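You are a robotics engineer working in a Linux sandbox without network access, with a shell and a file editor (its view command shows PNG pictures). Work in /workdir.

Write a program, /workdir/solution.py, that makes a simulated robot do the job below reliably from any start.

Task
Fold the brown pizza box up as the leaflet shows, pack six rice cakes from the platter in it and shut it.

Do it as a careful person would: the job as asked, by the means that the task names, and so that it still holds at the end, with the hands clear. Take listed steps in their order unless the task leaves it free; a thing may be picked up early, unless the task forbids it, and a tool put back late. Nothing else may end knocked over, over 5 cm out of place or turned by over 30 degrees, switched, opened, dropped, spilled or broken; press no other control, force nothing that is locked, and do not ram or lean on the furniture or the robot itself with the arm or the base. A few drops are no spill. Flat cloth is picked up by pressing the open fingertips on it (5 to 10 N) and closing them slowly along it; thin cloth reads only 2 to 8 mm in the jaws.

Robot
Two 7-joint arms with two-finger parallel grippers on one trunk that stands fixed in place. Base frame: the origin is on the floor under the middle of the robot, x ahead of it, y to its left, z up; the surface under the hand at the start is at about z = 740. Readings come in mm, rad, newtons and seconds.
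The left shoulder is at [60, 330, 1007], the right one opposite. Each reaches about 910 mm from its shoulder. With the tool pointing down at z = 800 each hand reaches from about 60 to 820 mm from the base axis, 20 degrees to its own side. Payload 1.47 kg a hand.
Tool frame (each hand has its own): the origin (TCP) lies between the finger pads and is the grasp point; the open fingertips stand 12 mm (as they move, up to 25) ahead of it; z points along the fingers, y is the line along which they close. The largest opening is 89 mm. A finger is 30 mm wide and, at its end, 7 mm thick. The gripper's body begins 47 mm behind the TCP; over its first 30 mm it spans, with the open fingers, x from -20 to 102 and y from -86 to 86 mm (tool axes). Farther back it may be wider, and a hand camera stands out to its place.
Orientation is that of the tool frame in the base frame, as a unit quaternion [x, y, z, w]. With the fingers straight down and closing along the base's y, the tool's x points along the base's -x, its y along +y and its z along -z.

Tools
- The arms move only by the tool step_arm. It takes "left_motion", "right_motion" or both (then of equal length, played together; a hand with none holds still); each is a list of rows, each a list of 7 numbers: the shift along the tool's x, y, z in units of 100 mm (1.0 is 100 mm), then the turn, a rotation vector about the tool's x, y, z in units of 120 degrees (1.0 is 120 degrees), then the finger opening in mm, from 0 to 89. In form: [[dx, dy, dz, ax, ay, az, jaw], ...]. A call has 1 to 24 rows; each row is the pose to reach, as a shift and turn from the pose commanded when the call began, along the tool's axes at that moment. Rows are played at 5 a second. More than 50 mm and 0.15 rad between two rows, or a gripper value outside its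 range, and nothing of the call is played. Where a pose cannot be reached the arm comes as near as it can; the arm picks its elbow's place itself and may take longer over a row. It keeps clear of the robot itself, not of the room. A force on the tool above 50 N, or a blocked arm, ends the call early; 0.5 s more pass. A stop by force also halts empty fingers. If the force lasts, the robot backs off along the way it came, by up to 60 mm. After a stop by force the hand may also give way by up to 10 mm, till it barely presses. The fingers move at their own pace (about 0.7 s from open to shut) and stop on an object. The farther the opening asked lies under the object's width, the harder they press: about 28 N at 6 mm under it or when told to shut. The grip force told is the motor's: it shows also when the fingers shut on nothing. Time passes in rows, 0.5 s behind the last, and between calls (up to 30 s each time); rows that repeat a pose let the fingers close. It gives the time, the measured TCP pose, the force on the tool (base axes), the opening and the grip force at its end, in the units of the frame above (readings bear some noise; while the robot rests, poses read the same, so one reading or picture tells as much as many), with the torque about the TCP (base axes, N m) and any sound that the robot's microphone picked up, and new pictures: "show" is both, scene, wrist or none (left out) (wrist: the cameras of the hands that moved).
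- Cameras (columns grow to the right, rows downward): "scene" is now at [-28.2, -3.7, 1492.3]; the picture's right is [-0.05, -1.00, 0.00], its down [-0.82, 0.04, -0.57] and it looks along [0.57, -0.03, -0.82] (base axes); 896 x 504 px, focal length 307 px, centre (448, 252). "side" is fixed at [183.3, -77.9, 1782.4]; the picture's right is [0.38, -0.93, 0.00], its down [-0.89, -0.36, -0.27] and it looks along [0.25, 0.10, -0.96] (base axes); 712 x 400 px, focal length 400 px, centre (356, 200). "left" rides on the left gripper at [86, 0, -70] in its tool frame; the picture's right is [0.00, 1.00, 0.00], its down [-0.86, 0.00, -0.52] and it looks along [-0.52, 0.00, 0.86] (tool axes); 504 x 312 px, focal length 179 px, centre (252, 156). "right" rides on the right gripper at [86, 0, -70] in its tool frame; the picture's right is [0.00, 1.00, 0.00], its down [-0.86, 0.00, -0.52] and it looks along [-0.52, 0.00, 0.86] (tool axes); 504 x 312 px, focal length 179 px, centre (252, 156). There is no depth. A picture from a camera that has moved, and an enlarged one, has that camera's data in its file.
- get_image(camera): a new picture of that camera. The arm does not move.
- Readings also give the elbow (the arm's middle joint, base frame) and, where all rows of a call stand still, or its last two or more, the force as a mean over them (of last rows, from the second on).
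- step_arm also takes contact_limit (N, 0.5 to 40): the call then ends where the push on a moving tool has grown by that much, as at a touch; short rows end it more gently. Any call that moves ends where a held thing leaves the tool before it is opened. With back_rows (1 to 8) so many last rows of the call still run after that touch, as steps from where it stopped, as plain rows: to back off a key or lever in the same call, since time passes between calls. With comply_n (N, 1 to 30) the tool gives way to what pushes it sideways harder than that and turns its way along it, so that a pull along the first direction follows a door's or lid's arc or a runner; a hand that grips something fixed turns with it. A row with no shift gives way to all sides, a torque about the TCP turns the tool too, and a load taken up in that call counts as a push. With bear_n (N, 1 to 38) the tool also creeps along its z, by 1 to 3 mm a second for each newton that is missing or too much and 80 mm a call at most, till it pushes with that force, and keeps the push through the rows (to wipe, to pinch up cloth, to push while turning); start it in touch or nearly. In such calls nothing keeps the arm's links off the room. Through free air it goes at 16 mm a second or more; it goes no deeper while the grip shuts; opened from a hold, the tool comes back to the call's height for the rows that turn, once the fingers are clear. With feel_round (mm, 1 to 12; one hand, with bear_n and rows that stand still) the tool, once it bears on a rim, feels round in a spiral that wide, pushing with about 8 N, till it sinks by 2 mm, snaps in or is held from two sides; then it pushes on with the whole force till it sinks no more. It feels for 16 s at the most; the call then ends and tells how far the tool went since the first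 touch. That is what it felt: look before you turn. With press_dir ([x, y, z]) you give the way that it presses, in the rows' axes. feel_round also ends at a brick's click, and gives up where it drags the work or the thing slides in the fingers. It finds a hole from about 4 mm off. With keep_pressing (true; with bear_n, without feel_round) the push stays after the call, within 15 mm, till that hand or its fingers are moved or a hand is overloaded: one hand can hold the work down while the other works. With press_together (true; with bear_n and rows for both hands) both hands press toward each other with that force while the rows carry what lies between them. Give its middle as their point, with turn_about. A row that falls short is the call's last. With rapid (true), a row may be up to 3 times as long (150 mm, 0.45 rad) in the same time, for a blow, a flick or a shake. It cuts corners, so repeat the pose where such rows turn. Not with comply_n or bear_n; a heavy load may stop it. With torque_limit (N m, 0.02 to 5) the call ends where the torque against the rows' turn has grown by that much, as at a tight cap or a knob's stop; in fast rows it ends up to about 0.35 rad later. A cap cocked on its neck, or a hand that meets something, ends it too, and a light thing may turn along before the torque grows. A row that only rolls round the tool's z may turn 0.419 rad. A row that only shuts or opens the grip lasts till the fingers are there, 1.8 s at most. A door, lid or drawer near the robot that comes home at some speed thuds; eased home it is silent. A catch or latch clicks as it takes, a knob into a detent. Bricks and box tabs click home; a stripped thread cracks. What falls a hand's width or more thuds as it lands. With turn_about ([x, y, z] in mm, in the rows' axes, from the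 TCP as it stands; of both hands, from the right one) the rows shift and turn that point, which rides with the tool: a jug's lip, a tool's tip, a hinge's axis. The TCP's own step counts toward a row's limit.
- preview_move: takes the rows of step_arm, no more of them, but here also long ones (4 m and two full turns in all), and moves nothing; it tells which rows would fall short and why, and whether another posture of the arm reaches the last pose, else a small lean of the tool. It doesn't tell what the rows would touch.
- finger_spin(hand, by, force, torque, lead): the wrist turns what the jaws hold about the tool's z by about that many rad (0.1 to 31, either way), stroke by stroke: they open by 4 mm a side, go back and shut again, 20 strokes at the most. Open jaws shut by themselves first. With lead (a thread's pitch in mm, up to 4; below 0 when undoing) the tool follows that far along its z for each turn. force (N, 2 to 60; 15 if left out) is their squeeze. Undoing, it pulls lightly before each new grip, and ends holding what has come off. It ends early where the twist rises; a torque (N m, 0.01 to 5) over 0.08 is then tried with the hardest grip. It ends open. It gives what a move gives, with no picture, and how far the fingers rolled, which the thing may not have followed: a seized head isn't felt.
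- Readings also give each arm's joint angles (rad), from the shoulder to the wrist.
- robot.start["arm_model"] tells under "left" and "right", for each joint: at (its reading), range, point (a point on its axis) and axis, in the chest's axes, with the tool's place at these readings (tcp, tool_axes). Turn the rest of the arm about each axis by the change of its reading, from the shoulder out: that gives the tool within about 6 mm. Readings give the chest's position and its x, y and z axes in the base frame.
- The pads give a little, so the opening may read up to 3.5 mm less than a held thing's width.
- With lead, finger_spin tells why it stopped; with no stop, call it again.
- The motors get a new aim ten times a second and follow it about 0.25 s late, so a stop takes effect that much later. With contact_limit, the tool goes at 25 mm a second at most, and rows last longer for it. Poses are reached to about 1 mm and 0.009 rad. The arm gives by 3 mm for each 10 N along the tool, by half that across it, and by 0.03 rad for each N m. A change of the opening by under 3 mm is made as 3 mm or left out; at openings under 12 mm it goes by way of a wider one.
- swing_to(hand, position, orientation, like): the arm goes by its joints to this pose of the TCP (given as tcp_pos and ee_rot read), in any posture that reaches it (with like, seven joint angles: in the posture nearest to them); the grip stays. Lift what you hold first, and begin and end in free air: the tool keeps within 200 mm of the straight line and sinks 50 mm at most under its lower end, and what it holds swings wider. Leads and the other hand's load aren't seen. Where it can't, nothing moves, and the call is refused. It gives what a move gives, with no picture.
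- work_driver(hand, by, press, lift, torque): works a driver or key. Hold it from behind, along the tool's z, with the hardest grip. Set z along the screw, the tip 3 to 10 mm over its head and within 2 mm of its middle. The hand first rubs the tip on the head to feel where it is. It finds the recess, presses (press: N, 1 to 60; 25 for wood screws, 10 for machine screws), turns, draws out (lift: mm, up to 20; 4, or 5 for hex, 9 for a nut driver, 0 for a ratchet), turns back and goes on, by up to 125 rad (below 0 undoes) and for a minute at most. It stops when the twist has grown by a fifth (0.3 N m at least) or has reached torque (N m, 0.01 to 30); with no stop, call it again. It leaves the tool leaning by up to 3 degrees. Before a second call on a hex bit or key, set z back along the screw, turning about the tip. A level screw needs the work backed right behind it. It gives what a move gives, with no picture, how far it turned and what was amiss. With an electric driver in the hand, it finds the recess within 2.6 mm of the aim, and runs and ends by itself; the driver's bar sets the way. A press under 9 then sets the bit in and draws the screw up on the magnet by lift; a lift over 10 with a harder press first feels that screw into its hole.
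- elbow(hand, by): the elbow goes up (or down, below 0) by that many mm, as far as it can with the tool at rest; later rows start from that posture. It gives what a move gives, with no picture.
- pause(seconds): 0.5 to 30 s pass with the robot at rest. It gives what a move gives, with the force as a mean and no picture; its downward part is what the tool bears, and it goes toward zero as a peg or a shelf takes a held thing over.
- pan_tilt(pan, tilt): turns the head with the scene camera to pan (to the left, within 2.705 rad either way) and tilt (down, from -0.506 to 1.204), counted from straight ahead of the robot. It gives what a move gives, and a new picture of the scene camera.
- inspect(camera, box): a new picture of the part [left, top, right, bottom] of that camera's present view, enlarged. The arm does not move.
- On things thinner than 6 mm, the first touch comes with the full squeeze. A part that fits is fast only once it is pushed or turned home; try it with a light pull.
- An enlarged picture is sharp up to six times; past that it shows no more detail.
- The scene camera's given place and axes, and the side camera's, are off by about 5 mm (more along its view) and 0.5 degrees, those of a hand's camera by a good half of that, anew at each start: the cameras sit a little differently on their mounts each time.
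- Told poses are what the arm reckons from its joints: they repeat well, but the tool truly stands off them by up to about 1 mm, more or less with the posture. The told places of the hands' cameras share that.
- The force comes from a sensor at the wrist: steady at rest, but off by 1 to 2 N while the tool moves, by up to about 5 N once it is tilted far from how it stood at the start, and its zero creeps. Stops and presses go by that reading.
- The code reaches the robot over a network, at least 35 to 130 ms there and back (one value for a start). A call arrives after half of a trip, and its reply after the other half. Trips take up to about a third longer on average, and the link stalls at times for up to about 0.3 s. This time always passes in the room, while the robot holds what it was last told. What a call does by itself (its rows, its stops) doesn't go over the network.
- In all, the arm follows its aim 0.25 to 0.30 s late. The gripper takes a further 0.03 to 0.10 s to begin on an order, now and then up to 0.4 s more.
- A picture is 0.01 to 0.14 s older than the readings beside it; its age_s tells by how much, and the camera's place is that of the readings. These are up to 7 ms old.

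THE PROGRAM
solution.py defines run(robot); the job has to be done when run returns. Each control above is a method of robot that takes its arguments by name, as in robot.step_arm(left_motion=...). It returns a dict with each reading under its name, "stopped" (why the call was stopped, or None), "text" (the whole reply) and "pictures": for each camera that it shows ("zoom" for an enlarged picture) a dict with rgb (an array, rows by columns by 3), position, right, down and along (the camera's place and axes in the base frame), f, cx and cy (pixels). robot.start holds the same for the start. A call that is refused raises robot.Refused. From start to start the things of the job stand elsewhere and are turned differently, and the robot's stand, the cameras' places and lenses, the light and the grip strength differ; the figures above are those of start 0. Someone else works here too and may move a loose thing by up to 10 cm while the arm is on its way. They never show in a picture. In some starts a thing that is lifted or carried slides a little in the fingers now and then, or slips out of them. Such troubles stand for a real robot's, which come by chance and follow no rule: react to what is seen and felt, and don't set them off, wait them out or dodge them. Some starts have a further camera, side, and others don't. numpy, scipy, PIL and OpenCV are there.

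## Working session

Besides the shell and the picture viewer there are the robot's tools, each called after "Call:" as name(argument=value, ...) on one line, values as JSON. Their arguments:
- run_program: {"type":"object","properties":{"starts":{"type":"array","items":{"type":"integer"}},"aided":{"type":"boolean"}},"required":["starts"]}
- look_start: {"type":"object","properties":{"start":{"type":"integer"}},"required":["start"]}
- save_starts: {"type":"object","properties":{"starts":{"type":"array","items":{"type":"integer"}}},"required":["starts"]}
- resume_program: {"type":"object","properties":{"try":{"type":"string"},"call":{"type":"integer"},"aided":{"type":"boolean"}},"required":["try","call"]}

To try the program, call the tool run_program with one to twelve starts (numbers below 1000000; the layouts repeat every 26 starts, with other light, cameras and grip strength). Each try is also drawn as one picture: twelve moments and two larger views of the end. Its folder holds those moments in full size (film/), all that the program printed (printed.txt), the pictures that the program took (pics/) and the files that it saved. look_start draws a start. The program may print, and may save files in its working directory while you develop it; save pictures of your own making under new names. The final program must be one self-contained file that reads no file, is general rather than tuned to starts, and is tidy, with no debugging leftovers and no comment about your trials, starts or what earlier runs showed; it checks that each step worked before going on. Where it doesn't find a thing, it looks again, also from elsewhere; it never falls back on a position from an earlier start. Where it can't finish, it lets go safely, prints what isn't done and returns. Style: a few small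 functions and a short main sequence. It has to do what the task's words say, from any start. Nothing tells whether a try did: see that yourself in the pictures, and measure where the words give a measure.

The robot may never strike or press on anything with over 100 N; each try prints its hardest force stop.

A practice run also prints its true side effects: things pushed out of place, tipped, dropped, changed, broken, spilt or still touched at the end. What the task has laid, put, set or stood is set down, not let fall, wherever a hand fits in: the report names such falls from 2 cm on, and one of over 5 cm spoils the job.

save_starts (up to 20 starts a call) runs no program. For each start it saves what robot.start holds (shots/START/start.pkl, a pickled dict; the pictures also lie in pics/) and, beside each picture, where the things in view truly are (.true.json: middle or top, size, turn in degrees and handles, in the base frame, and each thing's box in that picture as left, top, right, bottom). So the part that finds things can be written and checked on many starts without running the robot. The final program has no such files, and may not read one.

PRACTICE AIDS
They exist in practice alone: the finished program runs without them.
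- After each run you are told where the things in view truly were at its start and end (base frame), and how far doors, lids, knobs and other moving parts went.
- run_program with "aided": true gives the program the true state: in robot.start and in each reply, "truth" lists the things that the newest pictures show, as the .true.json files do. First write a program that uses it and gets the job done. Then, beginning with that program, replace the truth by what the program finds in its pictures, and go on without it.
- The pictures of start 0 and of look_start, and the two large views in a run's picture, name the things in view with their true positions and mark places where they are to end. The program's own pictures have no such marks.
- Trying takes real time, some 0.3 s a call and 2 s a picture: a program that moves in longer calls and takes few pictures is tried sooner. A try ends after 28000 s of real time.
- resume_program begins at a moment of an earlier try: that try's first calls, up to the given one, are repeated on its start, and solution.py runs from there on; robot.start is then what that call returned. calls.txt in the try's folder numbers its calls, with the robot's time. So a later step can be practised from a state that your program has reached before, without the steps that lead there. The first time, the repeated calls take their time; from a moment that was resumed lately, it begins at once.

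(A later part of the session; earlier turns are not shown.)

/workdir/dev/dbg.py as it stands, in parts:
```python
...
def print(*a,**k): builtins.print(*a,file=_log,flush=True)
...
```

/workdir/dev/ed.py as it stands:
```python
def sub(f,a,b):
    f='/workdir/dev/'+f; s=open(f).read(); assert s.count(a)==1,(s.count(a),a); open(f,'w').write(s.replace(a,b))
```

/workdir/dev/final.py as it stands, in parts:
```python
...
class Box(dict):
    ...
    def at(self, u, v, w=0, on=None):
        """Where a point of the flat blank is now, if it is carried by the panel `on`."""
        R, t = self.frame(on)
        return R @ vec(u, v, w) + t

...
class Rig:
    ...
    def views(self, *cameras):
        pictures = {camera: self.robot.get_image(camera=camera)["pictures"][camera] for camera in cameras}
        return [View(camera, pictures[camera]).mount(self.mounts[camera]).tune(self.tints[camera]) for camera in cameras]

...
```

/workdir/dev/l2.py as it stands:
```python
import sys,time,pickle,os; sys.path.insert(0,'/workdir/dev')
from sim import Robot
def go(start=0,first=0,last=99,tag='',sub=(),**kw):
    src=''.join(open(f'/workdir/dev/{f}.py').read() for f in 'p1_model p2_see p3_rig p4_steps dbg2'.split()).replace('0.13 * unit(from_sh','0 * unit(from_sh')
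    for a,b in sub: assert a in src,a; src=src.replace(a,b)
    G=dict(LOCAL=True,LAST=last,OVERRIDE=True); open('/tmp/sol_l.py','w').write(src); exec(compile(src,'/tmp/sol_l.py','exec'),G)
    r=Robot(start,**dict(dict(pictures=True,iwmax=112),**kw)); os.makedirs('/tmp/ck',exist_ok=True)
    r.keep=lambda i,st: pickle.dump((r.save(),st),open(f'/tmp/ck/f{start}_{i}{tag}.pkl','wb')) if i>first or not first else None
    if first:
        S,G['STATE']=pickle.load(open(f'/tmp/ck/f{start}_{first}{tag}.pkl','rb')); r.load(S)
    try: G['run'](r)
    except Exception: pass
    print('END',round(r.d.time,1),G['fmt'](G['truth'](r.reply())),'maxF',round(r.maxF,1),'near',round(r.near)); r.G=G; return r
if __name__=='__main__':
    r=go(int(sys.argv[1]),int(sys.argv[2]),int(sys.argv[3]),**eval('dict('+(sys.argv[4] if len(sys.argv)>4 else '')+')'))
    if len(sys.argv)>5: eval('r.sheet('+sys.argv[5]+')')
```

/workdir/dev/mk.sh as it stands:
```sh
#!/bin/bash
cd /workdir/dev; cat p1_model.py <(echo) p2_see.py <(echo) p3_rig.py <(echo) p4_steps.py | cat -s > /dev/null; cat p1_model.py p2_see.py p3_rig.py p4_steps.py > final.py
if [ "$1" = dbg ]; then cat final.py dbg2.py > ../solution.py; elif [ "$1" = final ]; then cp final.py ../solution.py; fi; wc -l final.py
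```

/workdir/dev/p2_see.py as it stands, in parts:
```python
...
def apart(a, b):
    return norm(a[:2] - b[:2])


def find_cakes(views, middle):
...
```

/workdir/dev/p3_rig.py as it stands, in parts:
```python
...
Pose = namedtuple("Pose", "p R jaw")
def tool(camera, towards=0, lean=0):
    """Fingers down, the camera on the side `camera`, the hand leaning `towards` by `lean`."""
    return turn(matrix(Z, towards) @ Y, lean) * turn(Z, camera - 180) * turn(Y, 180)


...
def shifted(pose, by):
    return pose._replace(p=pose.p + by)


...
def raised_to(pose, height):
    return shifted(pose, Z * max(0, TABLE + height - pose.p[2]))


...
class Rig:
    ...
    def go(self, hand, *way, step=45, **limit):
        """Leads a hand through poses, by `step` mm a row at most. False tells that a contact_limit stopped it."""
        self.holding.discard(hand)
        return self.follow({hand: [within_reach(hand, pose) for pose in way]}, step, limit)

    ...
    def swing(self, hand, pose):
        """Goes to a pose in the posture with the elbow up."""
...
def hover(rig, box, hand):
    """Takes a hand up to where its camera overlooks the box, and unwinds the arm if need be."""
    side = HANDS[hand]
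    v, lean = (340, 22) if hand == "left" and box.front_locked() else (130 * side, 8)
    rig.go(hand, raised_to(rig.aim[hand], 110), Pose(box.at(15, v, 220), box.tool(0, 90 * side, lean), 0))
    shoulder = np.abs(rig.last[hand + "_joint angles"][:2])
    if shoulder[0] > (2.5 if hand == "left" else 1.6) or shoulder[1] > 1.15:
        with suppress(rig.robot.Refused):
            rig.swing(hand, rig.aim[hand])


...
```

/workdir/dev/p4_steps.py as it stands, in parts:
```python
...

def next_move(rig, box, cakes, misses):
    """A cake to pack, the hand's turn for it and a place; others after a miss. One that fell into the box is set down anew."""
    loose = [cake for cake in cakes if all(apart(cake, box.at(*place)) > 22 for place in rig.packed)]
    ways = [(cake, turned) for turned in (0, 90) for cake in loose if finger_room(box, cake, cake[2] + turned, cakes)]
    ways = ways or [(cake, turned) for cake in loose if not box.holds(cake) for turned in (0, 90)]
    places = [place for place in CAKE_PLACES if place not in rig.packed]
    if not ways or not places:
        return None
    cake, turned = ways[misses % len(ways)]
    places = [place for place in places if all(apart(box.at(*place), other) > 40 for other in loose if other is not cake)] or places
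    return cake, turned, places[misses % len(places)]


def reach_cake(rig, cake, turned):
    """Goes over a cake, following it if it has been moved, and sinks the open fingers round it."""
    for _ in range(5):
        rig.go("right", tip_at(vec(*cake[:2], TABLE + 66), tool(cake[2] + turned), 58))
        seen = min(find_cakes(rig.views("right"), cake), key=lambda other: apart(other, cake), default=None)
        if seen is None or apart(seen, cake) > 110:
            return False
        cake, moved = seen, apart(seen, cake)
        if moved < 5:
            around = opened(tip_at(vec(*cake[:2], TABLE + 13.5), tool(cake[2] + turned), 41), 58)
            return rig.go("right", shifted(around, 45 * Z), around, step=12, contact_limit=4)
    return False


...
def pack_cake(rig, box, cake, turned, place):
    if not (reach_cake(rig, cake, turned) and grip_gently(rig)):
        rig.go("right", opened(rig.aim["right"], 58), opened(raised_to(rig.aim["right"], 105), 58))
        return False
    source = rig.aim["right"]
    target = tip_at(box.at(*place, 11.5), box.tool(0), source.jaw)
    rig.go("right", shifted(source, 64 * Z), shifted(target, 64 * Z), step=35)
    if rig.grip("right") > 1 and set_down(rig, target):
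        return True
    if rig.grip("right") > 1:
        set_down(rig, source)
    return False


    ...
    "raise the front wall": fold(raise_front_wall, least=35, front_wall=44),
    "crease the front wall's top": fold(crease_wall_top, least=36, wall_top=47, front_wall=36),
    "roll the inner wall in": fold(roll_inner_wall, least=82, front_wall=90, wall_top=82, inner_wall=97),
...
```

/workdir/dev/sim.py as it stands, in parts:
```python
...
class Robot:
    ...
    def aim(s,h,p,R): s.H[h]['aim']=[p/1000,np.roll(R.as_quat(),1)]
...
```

```bash
cd /workdir/dev; cat > /tmp/e.py <<'E'
from ed import sub
sub('p4_steps.py','''def next_move(''','''def not_packed(rig, box, cakes):
    return [cake for cake in cakes if all(apart(cake, box.at(*place)) > 22 for place in rig.packed)]


def next_move(''')
sub('p4_steps.py','''    loose = [cake for cake in cakes if all(apart(cake, box.at(*place)) > 22 for place in rig.packed)]
''','''    loose = not_packed(rig, box, cakes)
''')
sub('p4_steps.py','def reach_cake(rig, cake, turned)','def reach_cake(rig, box, cake, turned)')
sub('p4_steps.py','reach_cake(rig, cake, turned) and','reach_cake(rig, box, cake, turned) and')
sub('p4_steps.py','''seen = min(find_cakes(rig.views("right"), cake), key''','''seen = min(not_packed(rig, box, find_cakes(rig.views("right"), cake)), key''')
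E
PYTHONPATH=. python /tmp/e.py; ./mk.sh; grep -n "def sheet" -A22 sim.py | head -40
```

```text
1101 final.py
246:    def sheet(s,t0=0,t1=1e9,n=12,cols=4,out='/workdir/my/s.png',**kw):
247-        from PIL import Image
248-        hs=[h for h in s.hist if t0<=h[0]<=t1]; keep=s.d.qpos.copy(); ims=[]
249-        for i in np.linspace(0,len(hs)-1,n).round().astype(int):
250-            t,q,bp=hs[i]; s.d.qpos[:]=q; s.m.body_pos[:]=bp; mujoco.mj_kinematics(s.m,s.d); im=s.view(**kw); cv2.putText(im,f'{t:.1f}',(4,16),0,.55,(255,255,0),2); ims.append(im)
251-        s.d.qpos[:]=keep; mujoco.mj_kinematics(s.m,s.d)
252-        Image.fromarray(np.vstack([np.hstack(ims[i:i+cols]) for i in range(0,n,cols)])).save(out)
```

```bash
cd /workdir/dev; grep -n "def view" -A6 sim.py | cut -c1-220 | head -12; OMP_NUM_THREADS=1 python l2.py 9 12 13 "" "241,250,12" 2>&1 | cut -c1-160
```

```text
161:    def view(s,az=200,el=30,dist=900,at=None,size=(440,330),f=800):
162-        at=s.d.body('box').xpos*1000+[0,0,60] if at is None else np.array(at); a,e=np.radians([az,el]); al=-np.array([np.cos(a)*np.cos(e),np.sin(a)*np.cos(e),np.sin(e)]); r=np.cross(al,[0,0,1]); r/=np.linalg.norm(r)
163-        return s.render(dict(position=at-al*dist,right=r,down=np.cross(al,r),along=al,f=f,cx=size[0]/2,cy=size[1]/2,size=size))
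164-    def reply(s,stopped=None,show=()):
165-        r=dict(stopped=stopped,text=f'sound: {s.sound}' if s.sound else '',time_s=round(s.d.time,1),pictures={},truth=s.truth()); s.sound=''
166-        for h,H in s.H.items():
167-            p,R=s.pose(h); r.update({h+'_tcp_pos':p.round(1).tolist(),h+'_ee_rot':R.as_quat().tolist(),h+'_wrist_force':s.force(h).round(1).tolist(),h+'_gripper_width':round(width(s.d.qpos[H['fa'][0]]),1),h+'_grip_fo
== 12 seat its tabs #150 t=0
== 13 raise the back wall and the lid #150 t=0
    bring x=341 y=-4 yaw=2.0
  look #157 t=232.7 cpu=1.2 x=342 y=-3 yaw=1.7 sh [1.   1.   0.99]  | err [-0.1  0.  -0.1] | true Nwall=88 Fwall=88 WT=88
    bear right [ 0.  -0.7 22.5]
  look #162 t=236.9 cpu=0.9 x=342 y=-3 yaw=1.7 sh [0.83 0.85]  | err [ 0.2  0.3 -0.1] | true Nwall=88 Fwall=88 WT=88
  look #170 t=253.1 cpu=2.8 x=342 y=-5 yaw=3.5 BW=9 sh [0.78 0.84]  | err [-0.4 -0.5  0.1] | true Nwall=88 Fwall=88 WT=88 BW=5 flap=8
  FAILED CHECK raise the back wall and the lid
== 13 raise the back wall and the lid #170 t=253.1
    bring x=341 y=-4 yaw=2.0
  look #177 t=265.8 cpu=2.7 x=342 y=-5 yaw=3.5 BW=37 sh [0.62 0.69]  | err [-0.3  0.2  0.1] | true Nwall=88 Fwall=88 WT=88 BW=31 lid=8 flap=8
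== 14 start the far wing #177 t=265.8
END 265.8 calls 177
END 265.8 x=342 y=-5 yaw=3.4 Nwall=88 Fwall=88 NFE=89 FFE=89 NBE=91 FBE=91 FW=89 WT=88 IW=91 BW=31 lid=8 flap=8 maxF 22.6 near 30
```

View /workdir/my/s.png

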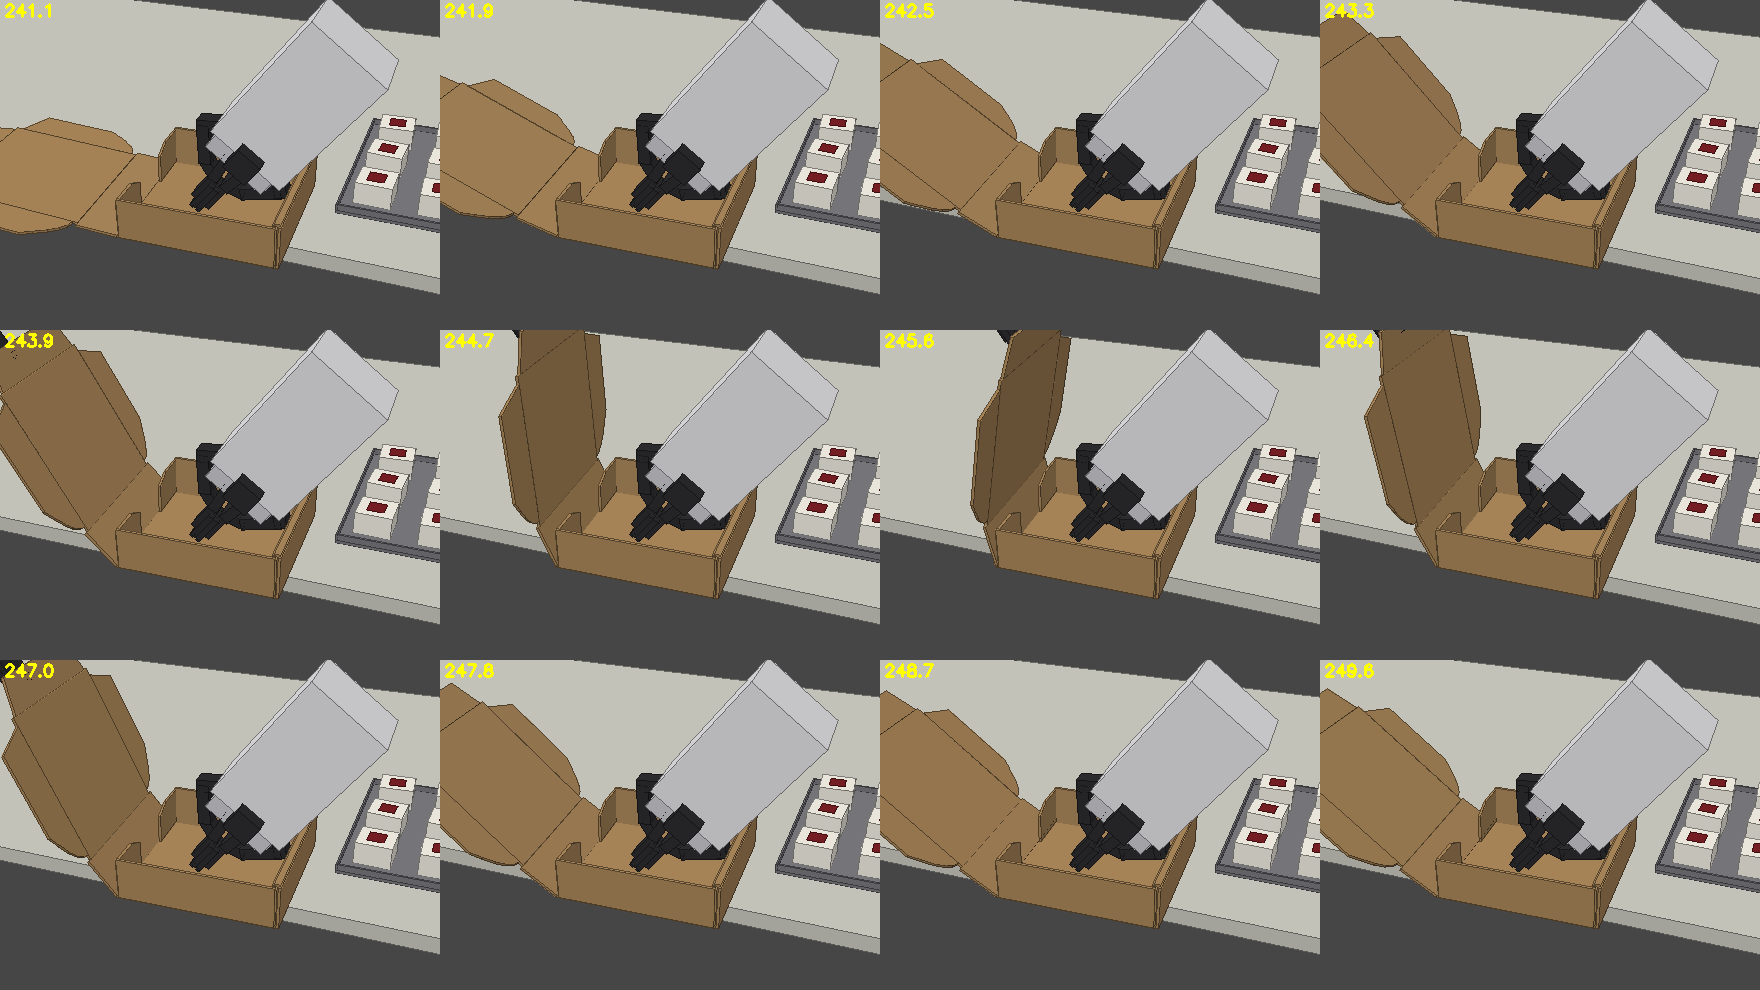

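```bash
cd /workdir/dev; OMP_NUM_THREADS=1 python l2.py 9 12 13 "" "247.5,253,12,az=180,el=10,dist=1300,at=[340,220,850]" 2>&1 | tail -1 | cut -c1-160
```

```text
END 265.8 x=342 y=-5 yaw=3.4 Nwall=88 Fwall=88 NFE=89 FFE=89 NBE=91 FBE=91 FW=89 WT=88 IW=91 BW=31 lid=8 flap=8 maxF 22.6 near 30
```

View /workdir/my/s.png

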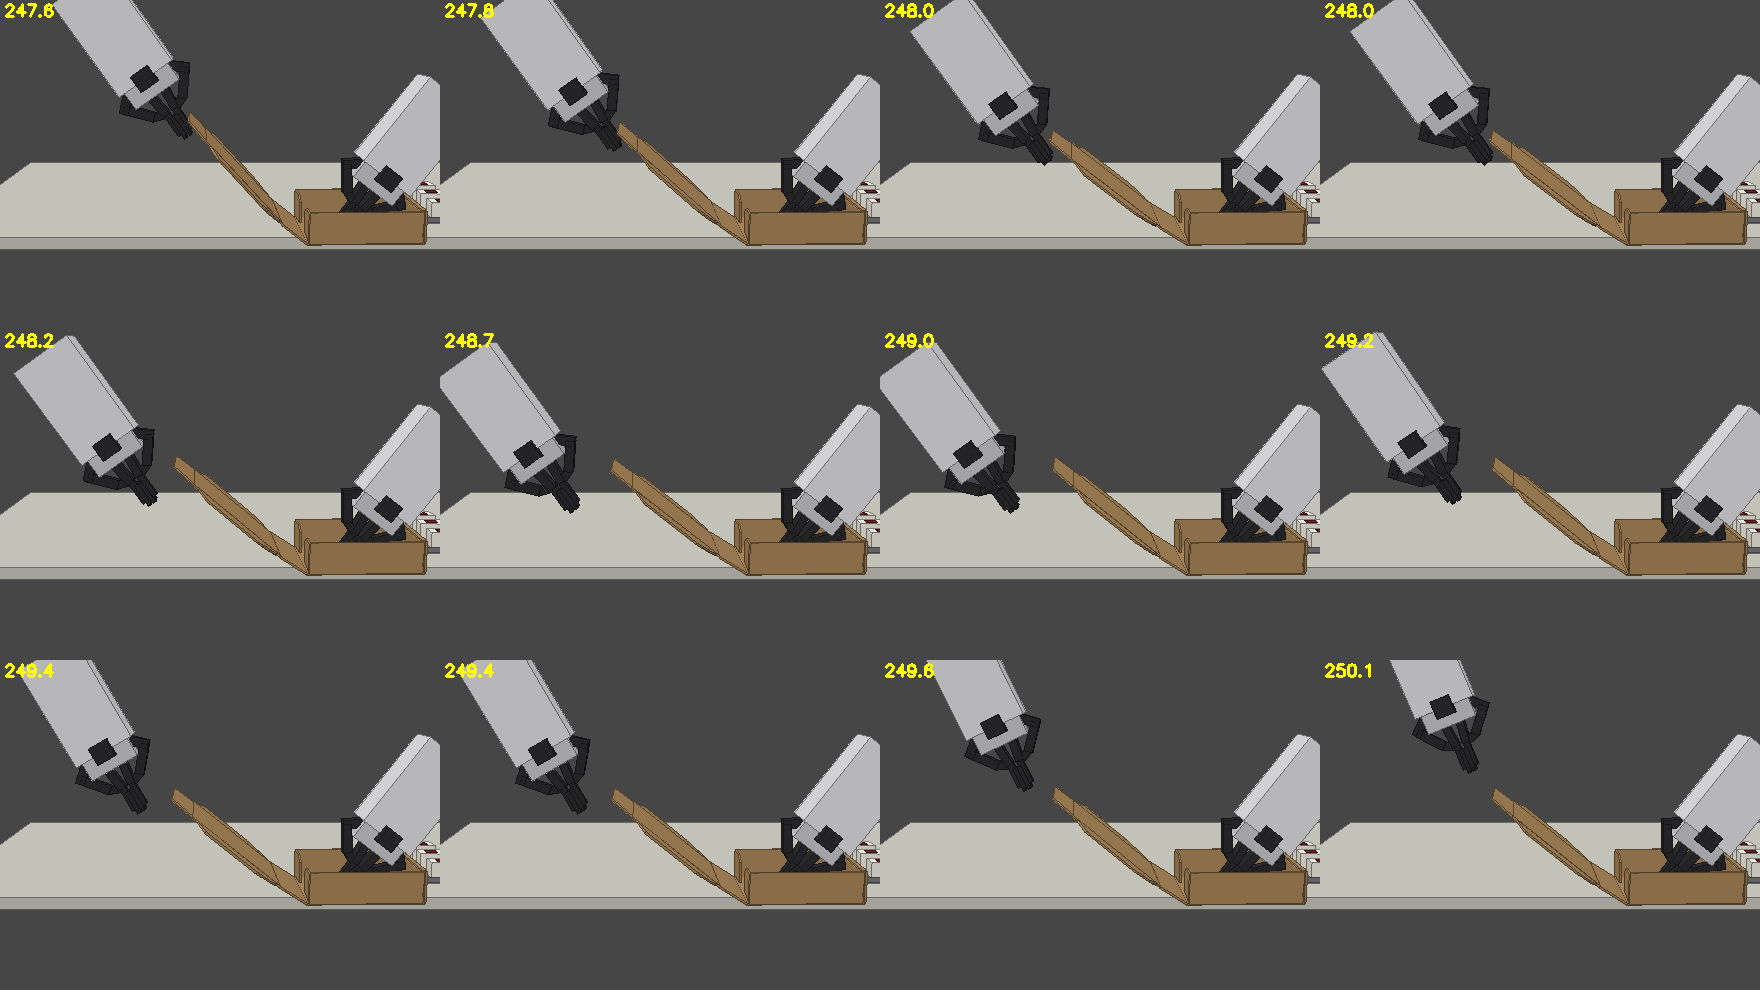

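```bash
cd /workdir/dev; grep -n "def swing_to" -A8 sim.py | cut -c1-240; cat > tsw.py <<'E'
import json,glob,sys
for d in sorted(sum((glob.glob(f'/workdir/runs/{a}*') for a in sys.argv[1:]),[])):
    S=[json.loads(l) for l in open(d+'/states.jsonl')]; M={m['n']:m for m in map(json.loads,open(d+'/moves.jsonl'))}; C=[l.split() for l in open(d+'/calls.txt')]; o=[]
    for k,c in enumerate(C):
        if c[3]=='swing_to' and k>8:
            n=int(c[0]); m=M.get(n-1); i=[s['i'] for s in S if s['n']<n][-1]
            h='left' if 'l' in m['rows'] else 'right'; o.append(f"{i}{h[0]}({m[h+'_joint angles'][0]:.1f},{m[h+'_joint angles'][1]:.1f};{float(c[1])-float(C[k-1][1]):.0f}s)")
    print(d[-3:],*o)
E
python tsw.py 026
```

```text
225:    def swing_to(s,hand,position,orientation,like=None):
226-        H=s.H[hand]; p=np.array(position,float); R=Ro.from_quat(orientation); best=[]
227-        for q7 in(None,-2.5,0,2.5):
228-            q=np.array(like if like is not None else H['q'],float); q0=q.copy(); q[6]=q[6] if q7 is None else q7
229-            q,ep,er=H['kin'].ik(q,p,R.as_matrix(),200)
230-            if ep<1 and er<.5: best.append((np.linalg.norm(q-q0),q))
231-        if not best: raise Refused('unreachable')
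232-        q1=min(best,key=lambda b:b[0])[1]; K=int(max(25,np.abs(q1-H['q']).max()*25))
233-        for j in range(1,K+1):
104 18r(2.0,-1.3;3s)
105 18r(2.2,0.3;4s)
106
107 18r(1.7,-0.3;3s)
108 18r(2.2,0.3;4s)
111 1l(2.7,0.6;5s) 11r(2.4,-1.2;4s) 13l(-2.1,1.4;4s)
113 1l(2.7,0.6;6s) 10r(2.6,-1.5;5s) 11l(-2.0,1.2;3s)
115 11r(2.3,-1.2;3s) 13l(1.1,-1.4;3s)
120 18r(1.8,-1.2;3s)
121 18r(1.9,-1.1;3s)
129 13l(1.4,-1.2;4s) 18r(2.0,-1.0;3s)
130 18r(2.1,-1.3;3s)
```

```bash
cd /workdir/dev; cat > /tmp/e.py <<'E'
from ed import sub
sub('p3_rig.py','''    rig.go(hand, raised_to(rig.aim[hand], 110), Pose(box.at(15, v, 220), box.tool(0, 90 * side, lean), 0))
''','''    above = Pose(box.at(15, v, 220), box.tool(0, 90 * side, lean), 0)
    rig.go(hand, raised_to(rig.aim[hand], 110), above)
''')
sub('p3_rig.py','''        with suppress(rig.robot.Refused):
            rig.swing(hand, rig.aim[hand])
''','''        rig.go(hand, shifted(above, 60 * Z))
        with suppress(rig.robot.Refused):
            rig.swing(hand, rig.aim[hand])
        rig.go(hand, above)
''')
sub('p4_steps.py','least=36, wall_top=47','least=33, wall_top=47')
E
PYTHONPATH=. python /tmp/e.py; ./mk.sh dbg; OMP_NUM_THREADS=1 python l2.py 9 12 19 "" 2>&1 | grep -v "cakes #\|grip\|set True\|bear" | cut -c1-130; tail -3 ../solution.py
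```

```text
1104 final.py
== 12 seat its tabs #150 t=0
== 13 raise the back wall and the lid #150 t=0
    bring x=341 y=-4 yaw=2.0
  look #157 t=232.7 cpu=0.8 x=342 y=-3 yaw=1.7 sh [1.   1.   0.99]  | err [-0.1  0.  -0.1] | true Nwall=88 Fwall=88 WT=88
  look #162 t=236.9 cpu=0.6 x=342 y=-3 yaw=1.7 sh [0.83 0.85]  | err [ 0.2  0.3 -0.1] | true Nwall=88 Fwall=88 WT=88
  look #172 t=255.1 cpu=1.7 x=342 y=-3 yaw=1.8 BW=14 sh [0.8  0.85]  | err [-0.3 -0.4 -0. ] | true Nwall=88 Fwall=88 WT=88 BW=10
  FAILED CHECK raise the back wall and the lid
== 13 raise the back wall and the lid #172 t=255.1
    bring x=341 y=-4 yaw=2.0
  look #179 t=267.8 cpu=1.8 x=342 y=-3 yaw=1.9 BW=38 sh [0.66 0.85]  | err [-0.5 -0.3  0.1] | true Nwall=88 Fwall=88 WT=88 BW=32 l
== 14 start the far wing #179 t=267.8
  [sim 273.4] leftpalm touches FL 1.2 N
  look #186 t=278.6 cpu=2.0 x=341 y=-3 yaw=2.3 Fwing=37 sh [0.63 0.85]  | err [-0.2 -0.2  0. ] | true Nwall=88 Fwall=88 WT=88 lid=
== 15 fold the far wing #186 t=278.6
  look #192 t=285.0 cpu=0.6 x=342 y=-2 yaw=2.3 sh [0.67 0.81]  | err [0.6 0.1 0.1] | true Nwall=88 Fwall=88 WT=88 BW=22
  look #199 t=296.6 cpu=4.1 x=343 y=-3 yaw=2.9 Fwing=91 sh [0.63 0.83]  | err [ 1.1 -0.5  0.2] | true Nwall=88 Fwall=88 WT=88 BW=2
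== 16 fold the near wing #199 t=296.6
  look #207 t=309.4 cpu=4.3 x=343 y=-3 yaw=2.6 Nwing=93 sh [0.63 0.8 ]  | err [ 0.8 -0.5  0.2] | true Nwall=88 Fwall=88 WT=88 BW=2
== 17 fold the flap #207 t=309.4
  look #215 t=319.8 cpu=3.0 x=343 y=-5 yaw=2.6 flap=55 sh [0.6  0.81]  | err [ 0.8 -1.4  0.1] | true Nwall=88 Fwall=88 WT=88 BW=22
  look #220 t=324.4 cpu=1.3 x=342 y=-5 yaw=2.4 sh [0.94 0.99 0.99]  | err [-0.4 -0.6 -0.1] | true Nwall=88 Fwall=88 WT=88 lid=7
    bring x=399 yaw=0.0
  look #227 t=331.3 cpu=1.3 x=398 y=-5 yaw=0.3 sh [0.97 0.98 0.99]  | err [-0.4 -0.7 -0. ] | true Nwall=88 Fwall=88 WT=88 lid=7
  look #309 t=419.5 cpu=1.4 x=398 y=-5 yaw=0.2 sh [0.98 0.98 0.99]  | err [-0.6 -0.7 -0.1] | true Nwall=88 Fwall=88 WT=88 lid=7
== 19 shut the lid #311 t=419.6
    tuck left [ 0.  -0.1  2.1] [0. 0. 0.]
  look #322 t=438.6 cpu=1.1 x=398 y=-7 yaw=0.1 sh [0.99 0.71]  | err [-0.3 -1.9 -0.2] | true Nwall=88 Fwall=88 WT=88
    tuck left [-0.  -0.4  3. ] [0. 0. 0.]
    tuck right [-0.   2.3  2.9] [-0.1 -3.1  0.6]
    tuck right [0.  1.5 4. ] [0. 0. 0.]
  look #336 t=461.3 cpu=4.9 x=398 y=-3 yaw=0.2 lid=91 BW=91 sh [0.99 0.93 0.98]  | err [-0.7  2.1 -0.1] | true Nwall=88 Fwall=88 W
END 461.3 calls 336
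END 461.3 x=398 y=-5 yaw=0.3 Nwall=88 Fwall=88 NFE=89 FFE=89 NBE=89 FBE=89 FW=89 WT=88 IW=91 BW=88 lid=91 Nwing=93 Fwing=93 flap=8
    except SystemExit: pass
    except Exception: log(traceback.format_exc()); raise
    log('END', SPY.t, 'calls', SPY.n)
```

Call:
run_program(starts=[135,137,139,141,142,146,147,150,151,153,154,156], aided=true)

```text
start 135: the program ran to its end; ended at 539 s after 315 calls; force stops 0; side effects: none; picture: runs/027_start135/film.png
truly, at the start (base frame, mm): brown pizza box middle [600.0, 116.0, 741.0], turned 0.0 degrees; rice cake middle [600.0, -168.0, 758.0], turned -94.0 degrees; brown pizza box inside top [600.0, 118.0, 743.0], turned 0.0 degrees; rice cake middle [675.0, -168.0, 758.0], turned -89.0 degrees; rice cake middle [525.0, -168.0, 758.0], turned -87.0 degrees; rice cake middle [600.0, -242.0, 758.0], turned -94.0 degrees; rice cake middle [675.0, -242.0, 758.0], turned -89.0 degrees; rice cake middle [525.0, -242.0, 758.0], turned -87.0 degrees; brown pizza box left side middle [488.0, 116.0, 741.0], turned to 0.0 degrees (shut 90.0, open 0.0); brown pizza box left front ear middle [488.0, -1.0, 741.0], turned to -0.0 degrees (shut 90.0, open 0.0); brown pizza box left back ear middle [489.0, 233.0, 741.0], turned to 0.0 degrees (shut 90.0, open 0.0); brown pizza box front wall middle [600.0, 0.0, 741.0], turned to -0.0 degrees (shut 90.0, open 0.0); brown pizza box back wall middle [600.0, 233.0, 741.0], turned to -0.0 degrees (shut 90.0, open 0.0); brown pizza box wall top middle [600.0, -29.0, 741.0], turned to -0.0 degrees (shut 90.0, open 0.0); brown pizza box inner wall middle [600.0, -57.0, 741.0], turned to 0.0 degrees (shut 90.0, open 0.0); brown pizza box left lid wing middle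 [498.0, 348.0, 741.0], turned to 0.0 degrees (shut 90.0, open 0.0)
truly, at the end (base frame, mm): brown pizza box middle [498.0, -17.0, 741.0], turned 0.0 degrees; rice cake middle [449.0, 25.0, 757.0], turned -90.0 degrees; rice cake middle [451.0, -46.0, 757.0], turned -90.0 degrees; rice cake middle [499.0, 25.0, 757.0], turned -89.0 degrees; rice cake middle [498.0, -47.0, 757.0], turned -90.0 degrees; rice cake middle [547.0, 25.0, 757.0], turned -90.0 degrees; rice cake middle [546.0, -46.0, 757.0], turned -89.0 degrees; brown pizza box wall top middle [498.0, -106.0, 792.0], turned to 87.4 degrees (shut 90.0, open 0.0); brown pizza box lid flap middle [498.0, -98.0, 771.0], turned to 85.8 degrees (shut 90.0, open 0.0); brown pizza box front wall middle [498.0, -109.0, 767.0], turned to 89.5 degrees (shut 90.0, open 0.0); brown pizza box inner wall middle [498.0, -102.0, 767.0], turned to 93.1 degrees (shut 90.0, open 0.0); brown pizza box right front ear middle [556.0, -105.0, 767.0], turned to 89.6 degrees (shut 90.0, open 0.0); brown pizza box lid middle [498.0, -10.0, 791.0], turned to 92.5 degrees (shut 90.0, open 0.0); brown pizza box right lid wing middle [580.0, -13.0, 772.0], turned to 90.5 degrees (shut 90.0, open 0.0); platter middle [600.0, -205.0, 746.0], turned -90.0 degrees; brown pizza box right side middle [585.0, -17.0, 767.0], turned to 89.3 degrees (shut 90.0, open 0.0)
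truly, parts that move: brown pizza box left side turns from 90 (shut) to 0 (open) degrees: 0 at the start, 0 to 146.6 on the way, 88.9 at the end; brown pizza box left front ear turns from 90 (shut) to 0 (open) degrees: -0 at the start, -27.9 to 169.9 on the way, 89.6 at the end; brown pizza box left back ear turns from 90 (shut) to 0 (open) degrees: 0 at the start, -27.9 to 170.3 on the way, 93.1 at the end; brown pizza box front wall turns from 90 (shut) to 0 (open) degrees: -0 at the start, -0 to 90.7 on the way, 89.5 at the end; brown pizza box back wall turns from 90 (shut) to 0 (open) degrees: -0 at the start, -0.2 to 90.5 on the way, 87.5 at the end; brown pizza box wall top turns from 90 (shut) to 0 (open) degrees: -0 at the start, -0 to 98.3 on the way, 87.4 at the end; brown pizza box inner wall turns from 90 (shut) to 0 (open) degrees: 0 at the start, 0 to 106.7 on the way, 93.1 at the end; brown pizza box left lid wing turns from 90 (shut) to 0 (open) degrees: 0 at the start, 0 to 170.7 on the way, 93.5 at the end

start 137: the program ran to its end; ended at 596 s after 341 calls; force stops 0; side effects: none; picture: runs/027_start137/film.png
truly, at the start (base frame, mm): brown pizza box middle [500.0, 116.0, 741.0], turned 0.0 degrees; rice cake middle [425.0, -168.0, 758.0], turned -87.0 degrees; brown pizza box inside top [500.0, 118.0, 743.0], turned 0.0 degrees; rice cake middle [575.0, -168.0, 758.0], turned -89.0 degrees; rice cake middle [500.0, -168.0, 758.0], turned -94.0 degrees; rice cake middle [575.0, -242.0, 758.0], turned -89.0 degrees; rice cake middle [425.0, -242.0, 758.0], turned -87.0 degrees; rice cake middle [500.0, -242.0, 758.0], turned -94.0 degrees; brown pizza box left side middle [388.0, 116.0, 741.0], turned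 to 0.0 degrees (shut 90.0, open 0.0); brown pizza box left back ear middle [389.0, 233.0, 741.0], turned to 0.0 degrees (shut 90.0, open 0.0); brown pizza box back wall middle [500.0, 233.0, 741.0], turned to -0.0 degrees (shut 90.0, open 0.0); brown pizza box left front ear middle [388.0, -1.0, 741.0], turned to -0.0 degrees (shut 90.0, open 0.0); brown pizza box front wall middle [500.0, 0.0, 741.0], turned to -0.0 degrees (shut 90.0, open 0.0); brown pizza box right side middle [612.0, 116.0, 741.0], turned to 0.0 degrees (shut 90.0, open 0.0); brown pizza box wall top middle [500.0, -29.0, 741.0], turned to -0.0 degrees (shut 90.0, open 0.0); brown pizza box right back ear middle [611.0, 233.0, 741.0], turned to 0.0 degrees (shut 90.0, open 0.0)
truly, at the end (base frame, mm): brown pizza box middle [401.0, -23.0, 741.0], turned 0.0 degrees; rice cake middle [351.0, 16.0, 757.0], turned -90.0 degrees; brown pizza box inside top [401.0, -21.0, 743.0], turned 0.0 degrees; rice cake middle [351.0, -54.0, 757.0], turned -90.0 degrees; rice cake middle [400.0, 16.0, 757.0], turned -90.0 degrees; rice cake middle [400.0, -54.0, 757.0], turned -90.0 degrees; rice cake middle [448.0, 15.0, 757.0], turned -90.0 degrees; rice cake middle [449.0, -54.0, 757.0], turned -90.0 degrees; brown pizza box wall top middle [400.0, -111.0, 792.0], turned to 89.9 degrees (shut 90.0, open 0.0); brown pizza box lid flap middle [400.0, -103.0, 771.0], turned to 86.4 degrees (shut 90.0, open 0.0); brown pizza box front wall middle [400.0, -115.0, 767.0], turned to 89.4 degrees (shut 90.0, open 0.0); brown pizza box inner wall middle [400.0, -108.0, 767.0], turned to 90.0 degrees (shut 90.0, open 0.0); brown pizza box right front ear middle [458.0, -112.0, 767.0], turned to 89.6 degrees (shut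 90.0, open 0.0); brown pizza box left front ear middle [343.0, -111.0, 767.0], turned to 89.6 degrees (shut 90.0, open 0.0); brown pizza box lid middle [401.0, -16.0, 791.0], turned to 92.6 degrees (shut 90.0, open 0.0); platter middle [500.0, -205.0, 746.0], turned -90.0 degrees
truly, parts that move: brown pizza box left side turns from 90 (shut) to 0 (open) degrees: 0 at the start, 0 to 145.7 on the way, 89 at the end; brown pizza box left back ear turns from 90 (shut) to 0 (open) degrees: 0 at the start, -26.5 to 171.6 on the way, 92.1 at the end; brown pizza box back wall turns from 90 (shut) to 0 (open) degrees: -0 at the start, -0.1 to 90.5 on the way, 87.5 at the end; brown pizza box left front ear turns from 90 (shut) to 0 (open) degrees: -0 at the start, -26.5 to 168.9 on the way, 89.6 at the end; brown pizza box front wall turns from 90 (shut) to 0 (open) degrees: -0 at the start, -0 to 90.7 on the way, 89.4 at the end; brown pizza box right side turns from 90 (shut) to 0 (open) degrees: 0 at the start, -0.1 to 146.9 on the way, 89 at the end; brown pizza box wall top turns from 90 (shut) to 0 (open) degrees: -0 at the start, -0 to 98.3 on the way, 89.9 at the end; brown pizza box right back ear turns from 90 (shut) to 0 (open) degrees: 0 at the start, -28.2 to 171 on the way, 88.9 at the end

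start 139: the program ran to its end; ended at 601 s after 339 calls; force stops 0; side effects: none; picture: runs/027_start139/film.png
truly, at the start (base frame, mm): brown pizza box middle [500.0, 116.0, 741.0], turned 0.0 degrees; rice cake middle [500.0, -242.0, 758.0], turned -94.0 degrees; brown pizza box inside top [500.0, 118.0, 743.0], turned 0.0 degrees; rice cake middle [575.0, -168.0, 758.0], turned -89.0 degrees; rice cake middle [500.0, -168.0, 758.0], turned -94.0 degrees; rice cake middle [575.0, -242.0, 758.0], turned -89.0 degrees; rice cake middle [425.0, -168.0, 758.0], turned -87.0 degrees; rice cake middle [425.0, -242.0, 758.0], turned -87.0 degrees; platter middle [500.0, -205.0, 746.0], turned -90.0 degrees; brown pizza box left side middle [388.0, 116.0, 741.0], turned to 0.0 degrees (shut 90.0, open 0.0); brown pizza box left front ear middle [388.0, -1.0, 741.0], turned to -0.0 degrees (shut 90.0, open 0.0); brown pizza box front wall middle [500.0, 0.0, 741.0], turned to -0.0 degrees (shut 90.0, open 0.0); brown pizza box wall top middle [500.0, -29.0, 741.0], turned to -0.0 degrees (shut 90.0, open 0.0); brown pizza box inner wall middle [500.0, -57.0, 741.0], turned to 0.0 degrees (shut 90.0, open 0.0); brown pizza box left back ear middle [389.0, 233.0, 741.0], turned to 0.0 degrees (shut 90.0, open 0.0); rice bowl middle [420.0, -650.0, 768.0], turned 0.0 degrees
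truly, at the end (base frame, mm): brown pizza box middle [401.0, -22.0, 741.0], turned -1.0 degrees; rice cake middle [354.0, 16.0, 757.0], turned -90.0 degrees; brown pizza box inside top [401.0, -21.0, 743.0], turned -1.0 degrees; rice cake middle [352.0, -53.0, 757.0], turned -91.0 degrees; rice cake middle [403.0, 15.0, 757.0], turned -91.0 degrees; rice cake middle [402.0, -54.0, 757.0], turned -91.0 degrees; rice cake middle [452.0, 15.0, 757.0], turned -91.0 degrees; rice cake middle [451.0, -55.0, 757.0], turned -90.0 degrees; brown pizza box wall top middle [400.0, -111.0, 792.0], turned to 89.8 degrees (shut 90.0, open 0.0); brown pizza box lid flap middle [400.0, -103.0, 771.0], turned to 86.9 degrees (shut 90.0, open 0.0); brown pizza box front wall middle [400.0, -114.0, 767.0], turned to 89.4 degrees (shut 90.0, open 0.0); brown pizza box inner wall middle [400.0, -107.0, 767.0], turned to 89.6 degrees (shut 90.0, open 0.0); brown pizza box right front ear middle [457.0, -112.0, 767.0], turned to 89.6 degrees (shut 90.0, open 0.0); brown pizza box left front ear middle [342.0, -110.0, 767.0], turned to 89.6 degrees (shut 90.0, open 0.0); brown pizza box lid middle [401.0, -15.0, 791.0], turned to 92.6 degrees (shut 90.0, open 0.0); platter middle [500.0, -205.0, 746.0], turned -90.0 degrees
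truly, parts that move: brown pizza box left side turns from 90 (shut) to 0 (open) degrees: 0 at the start, 0 to 146.7 on the way, 89 at the end; brown pizza box left front ear turns from 90 (shut) to 0 (open) degrees: -0 at the start, -27.9 to 171 on the way, 89.6 at the end; brown pizza box front wall turns from 90 (shut) to 0 (open) degrees: -0 at the start, -0 to 90.7 on the way, 89.4 at the end; brown pizza box wall top turns from 90 (shut) to 0 (open) degrees: -0 at the start, -0 to 98.2 on the way, 89.8 at the end; brown pizza box inner wall turns from 90 (shut) to 0 (open) degrees: 0 at the start, 0 to 107.6 on the way, 89.6 at the end; brown pizza box left back ear turns from 90 (shut) to 0 (open) degrees: 0 at the start, -27.9 to 170.9 on the way, 89.1 at the end; brown pizza box lid turns from 90 (shut) to 0 (open) degrees: 0 at the start, -1.8 to 92.6 on the way, 92.6 at the end; brown pizza box back wall turns from 90 (shut) to 0 (open) degrees: -0 at the start, -0.1 to 90.5 on the way, 87.5 at the end

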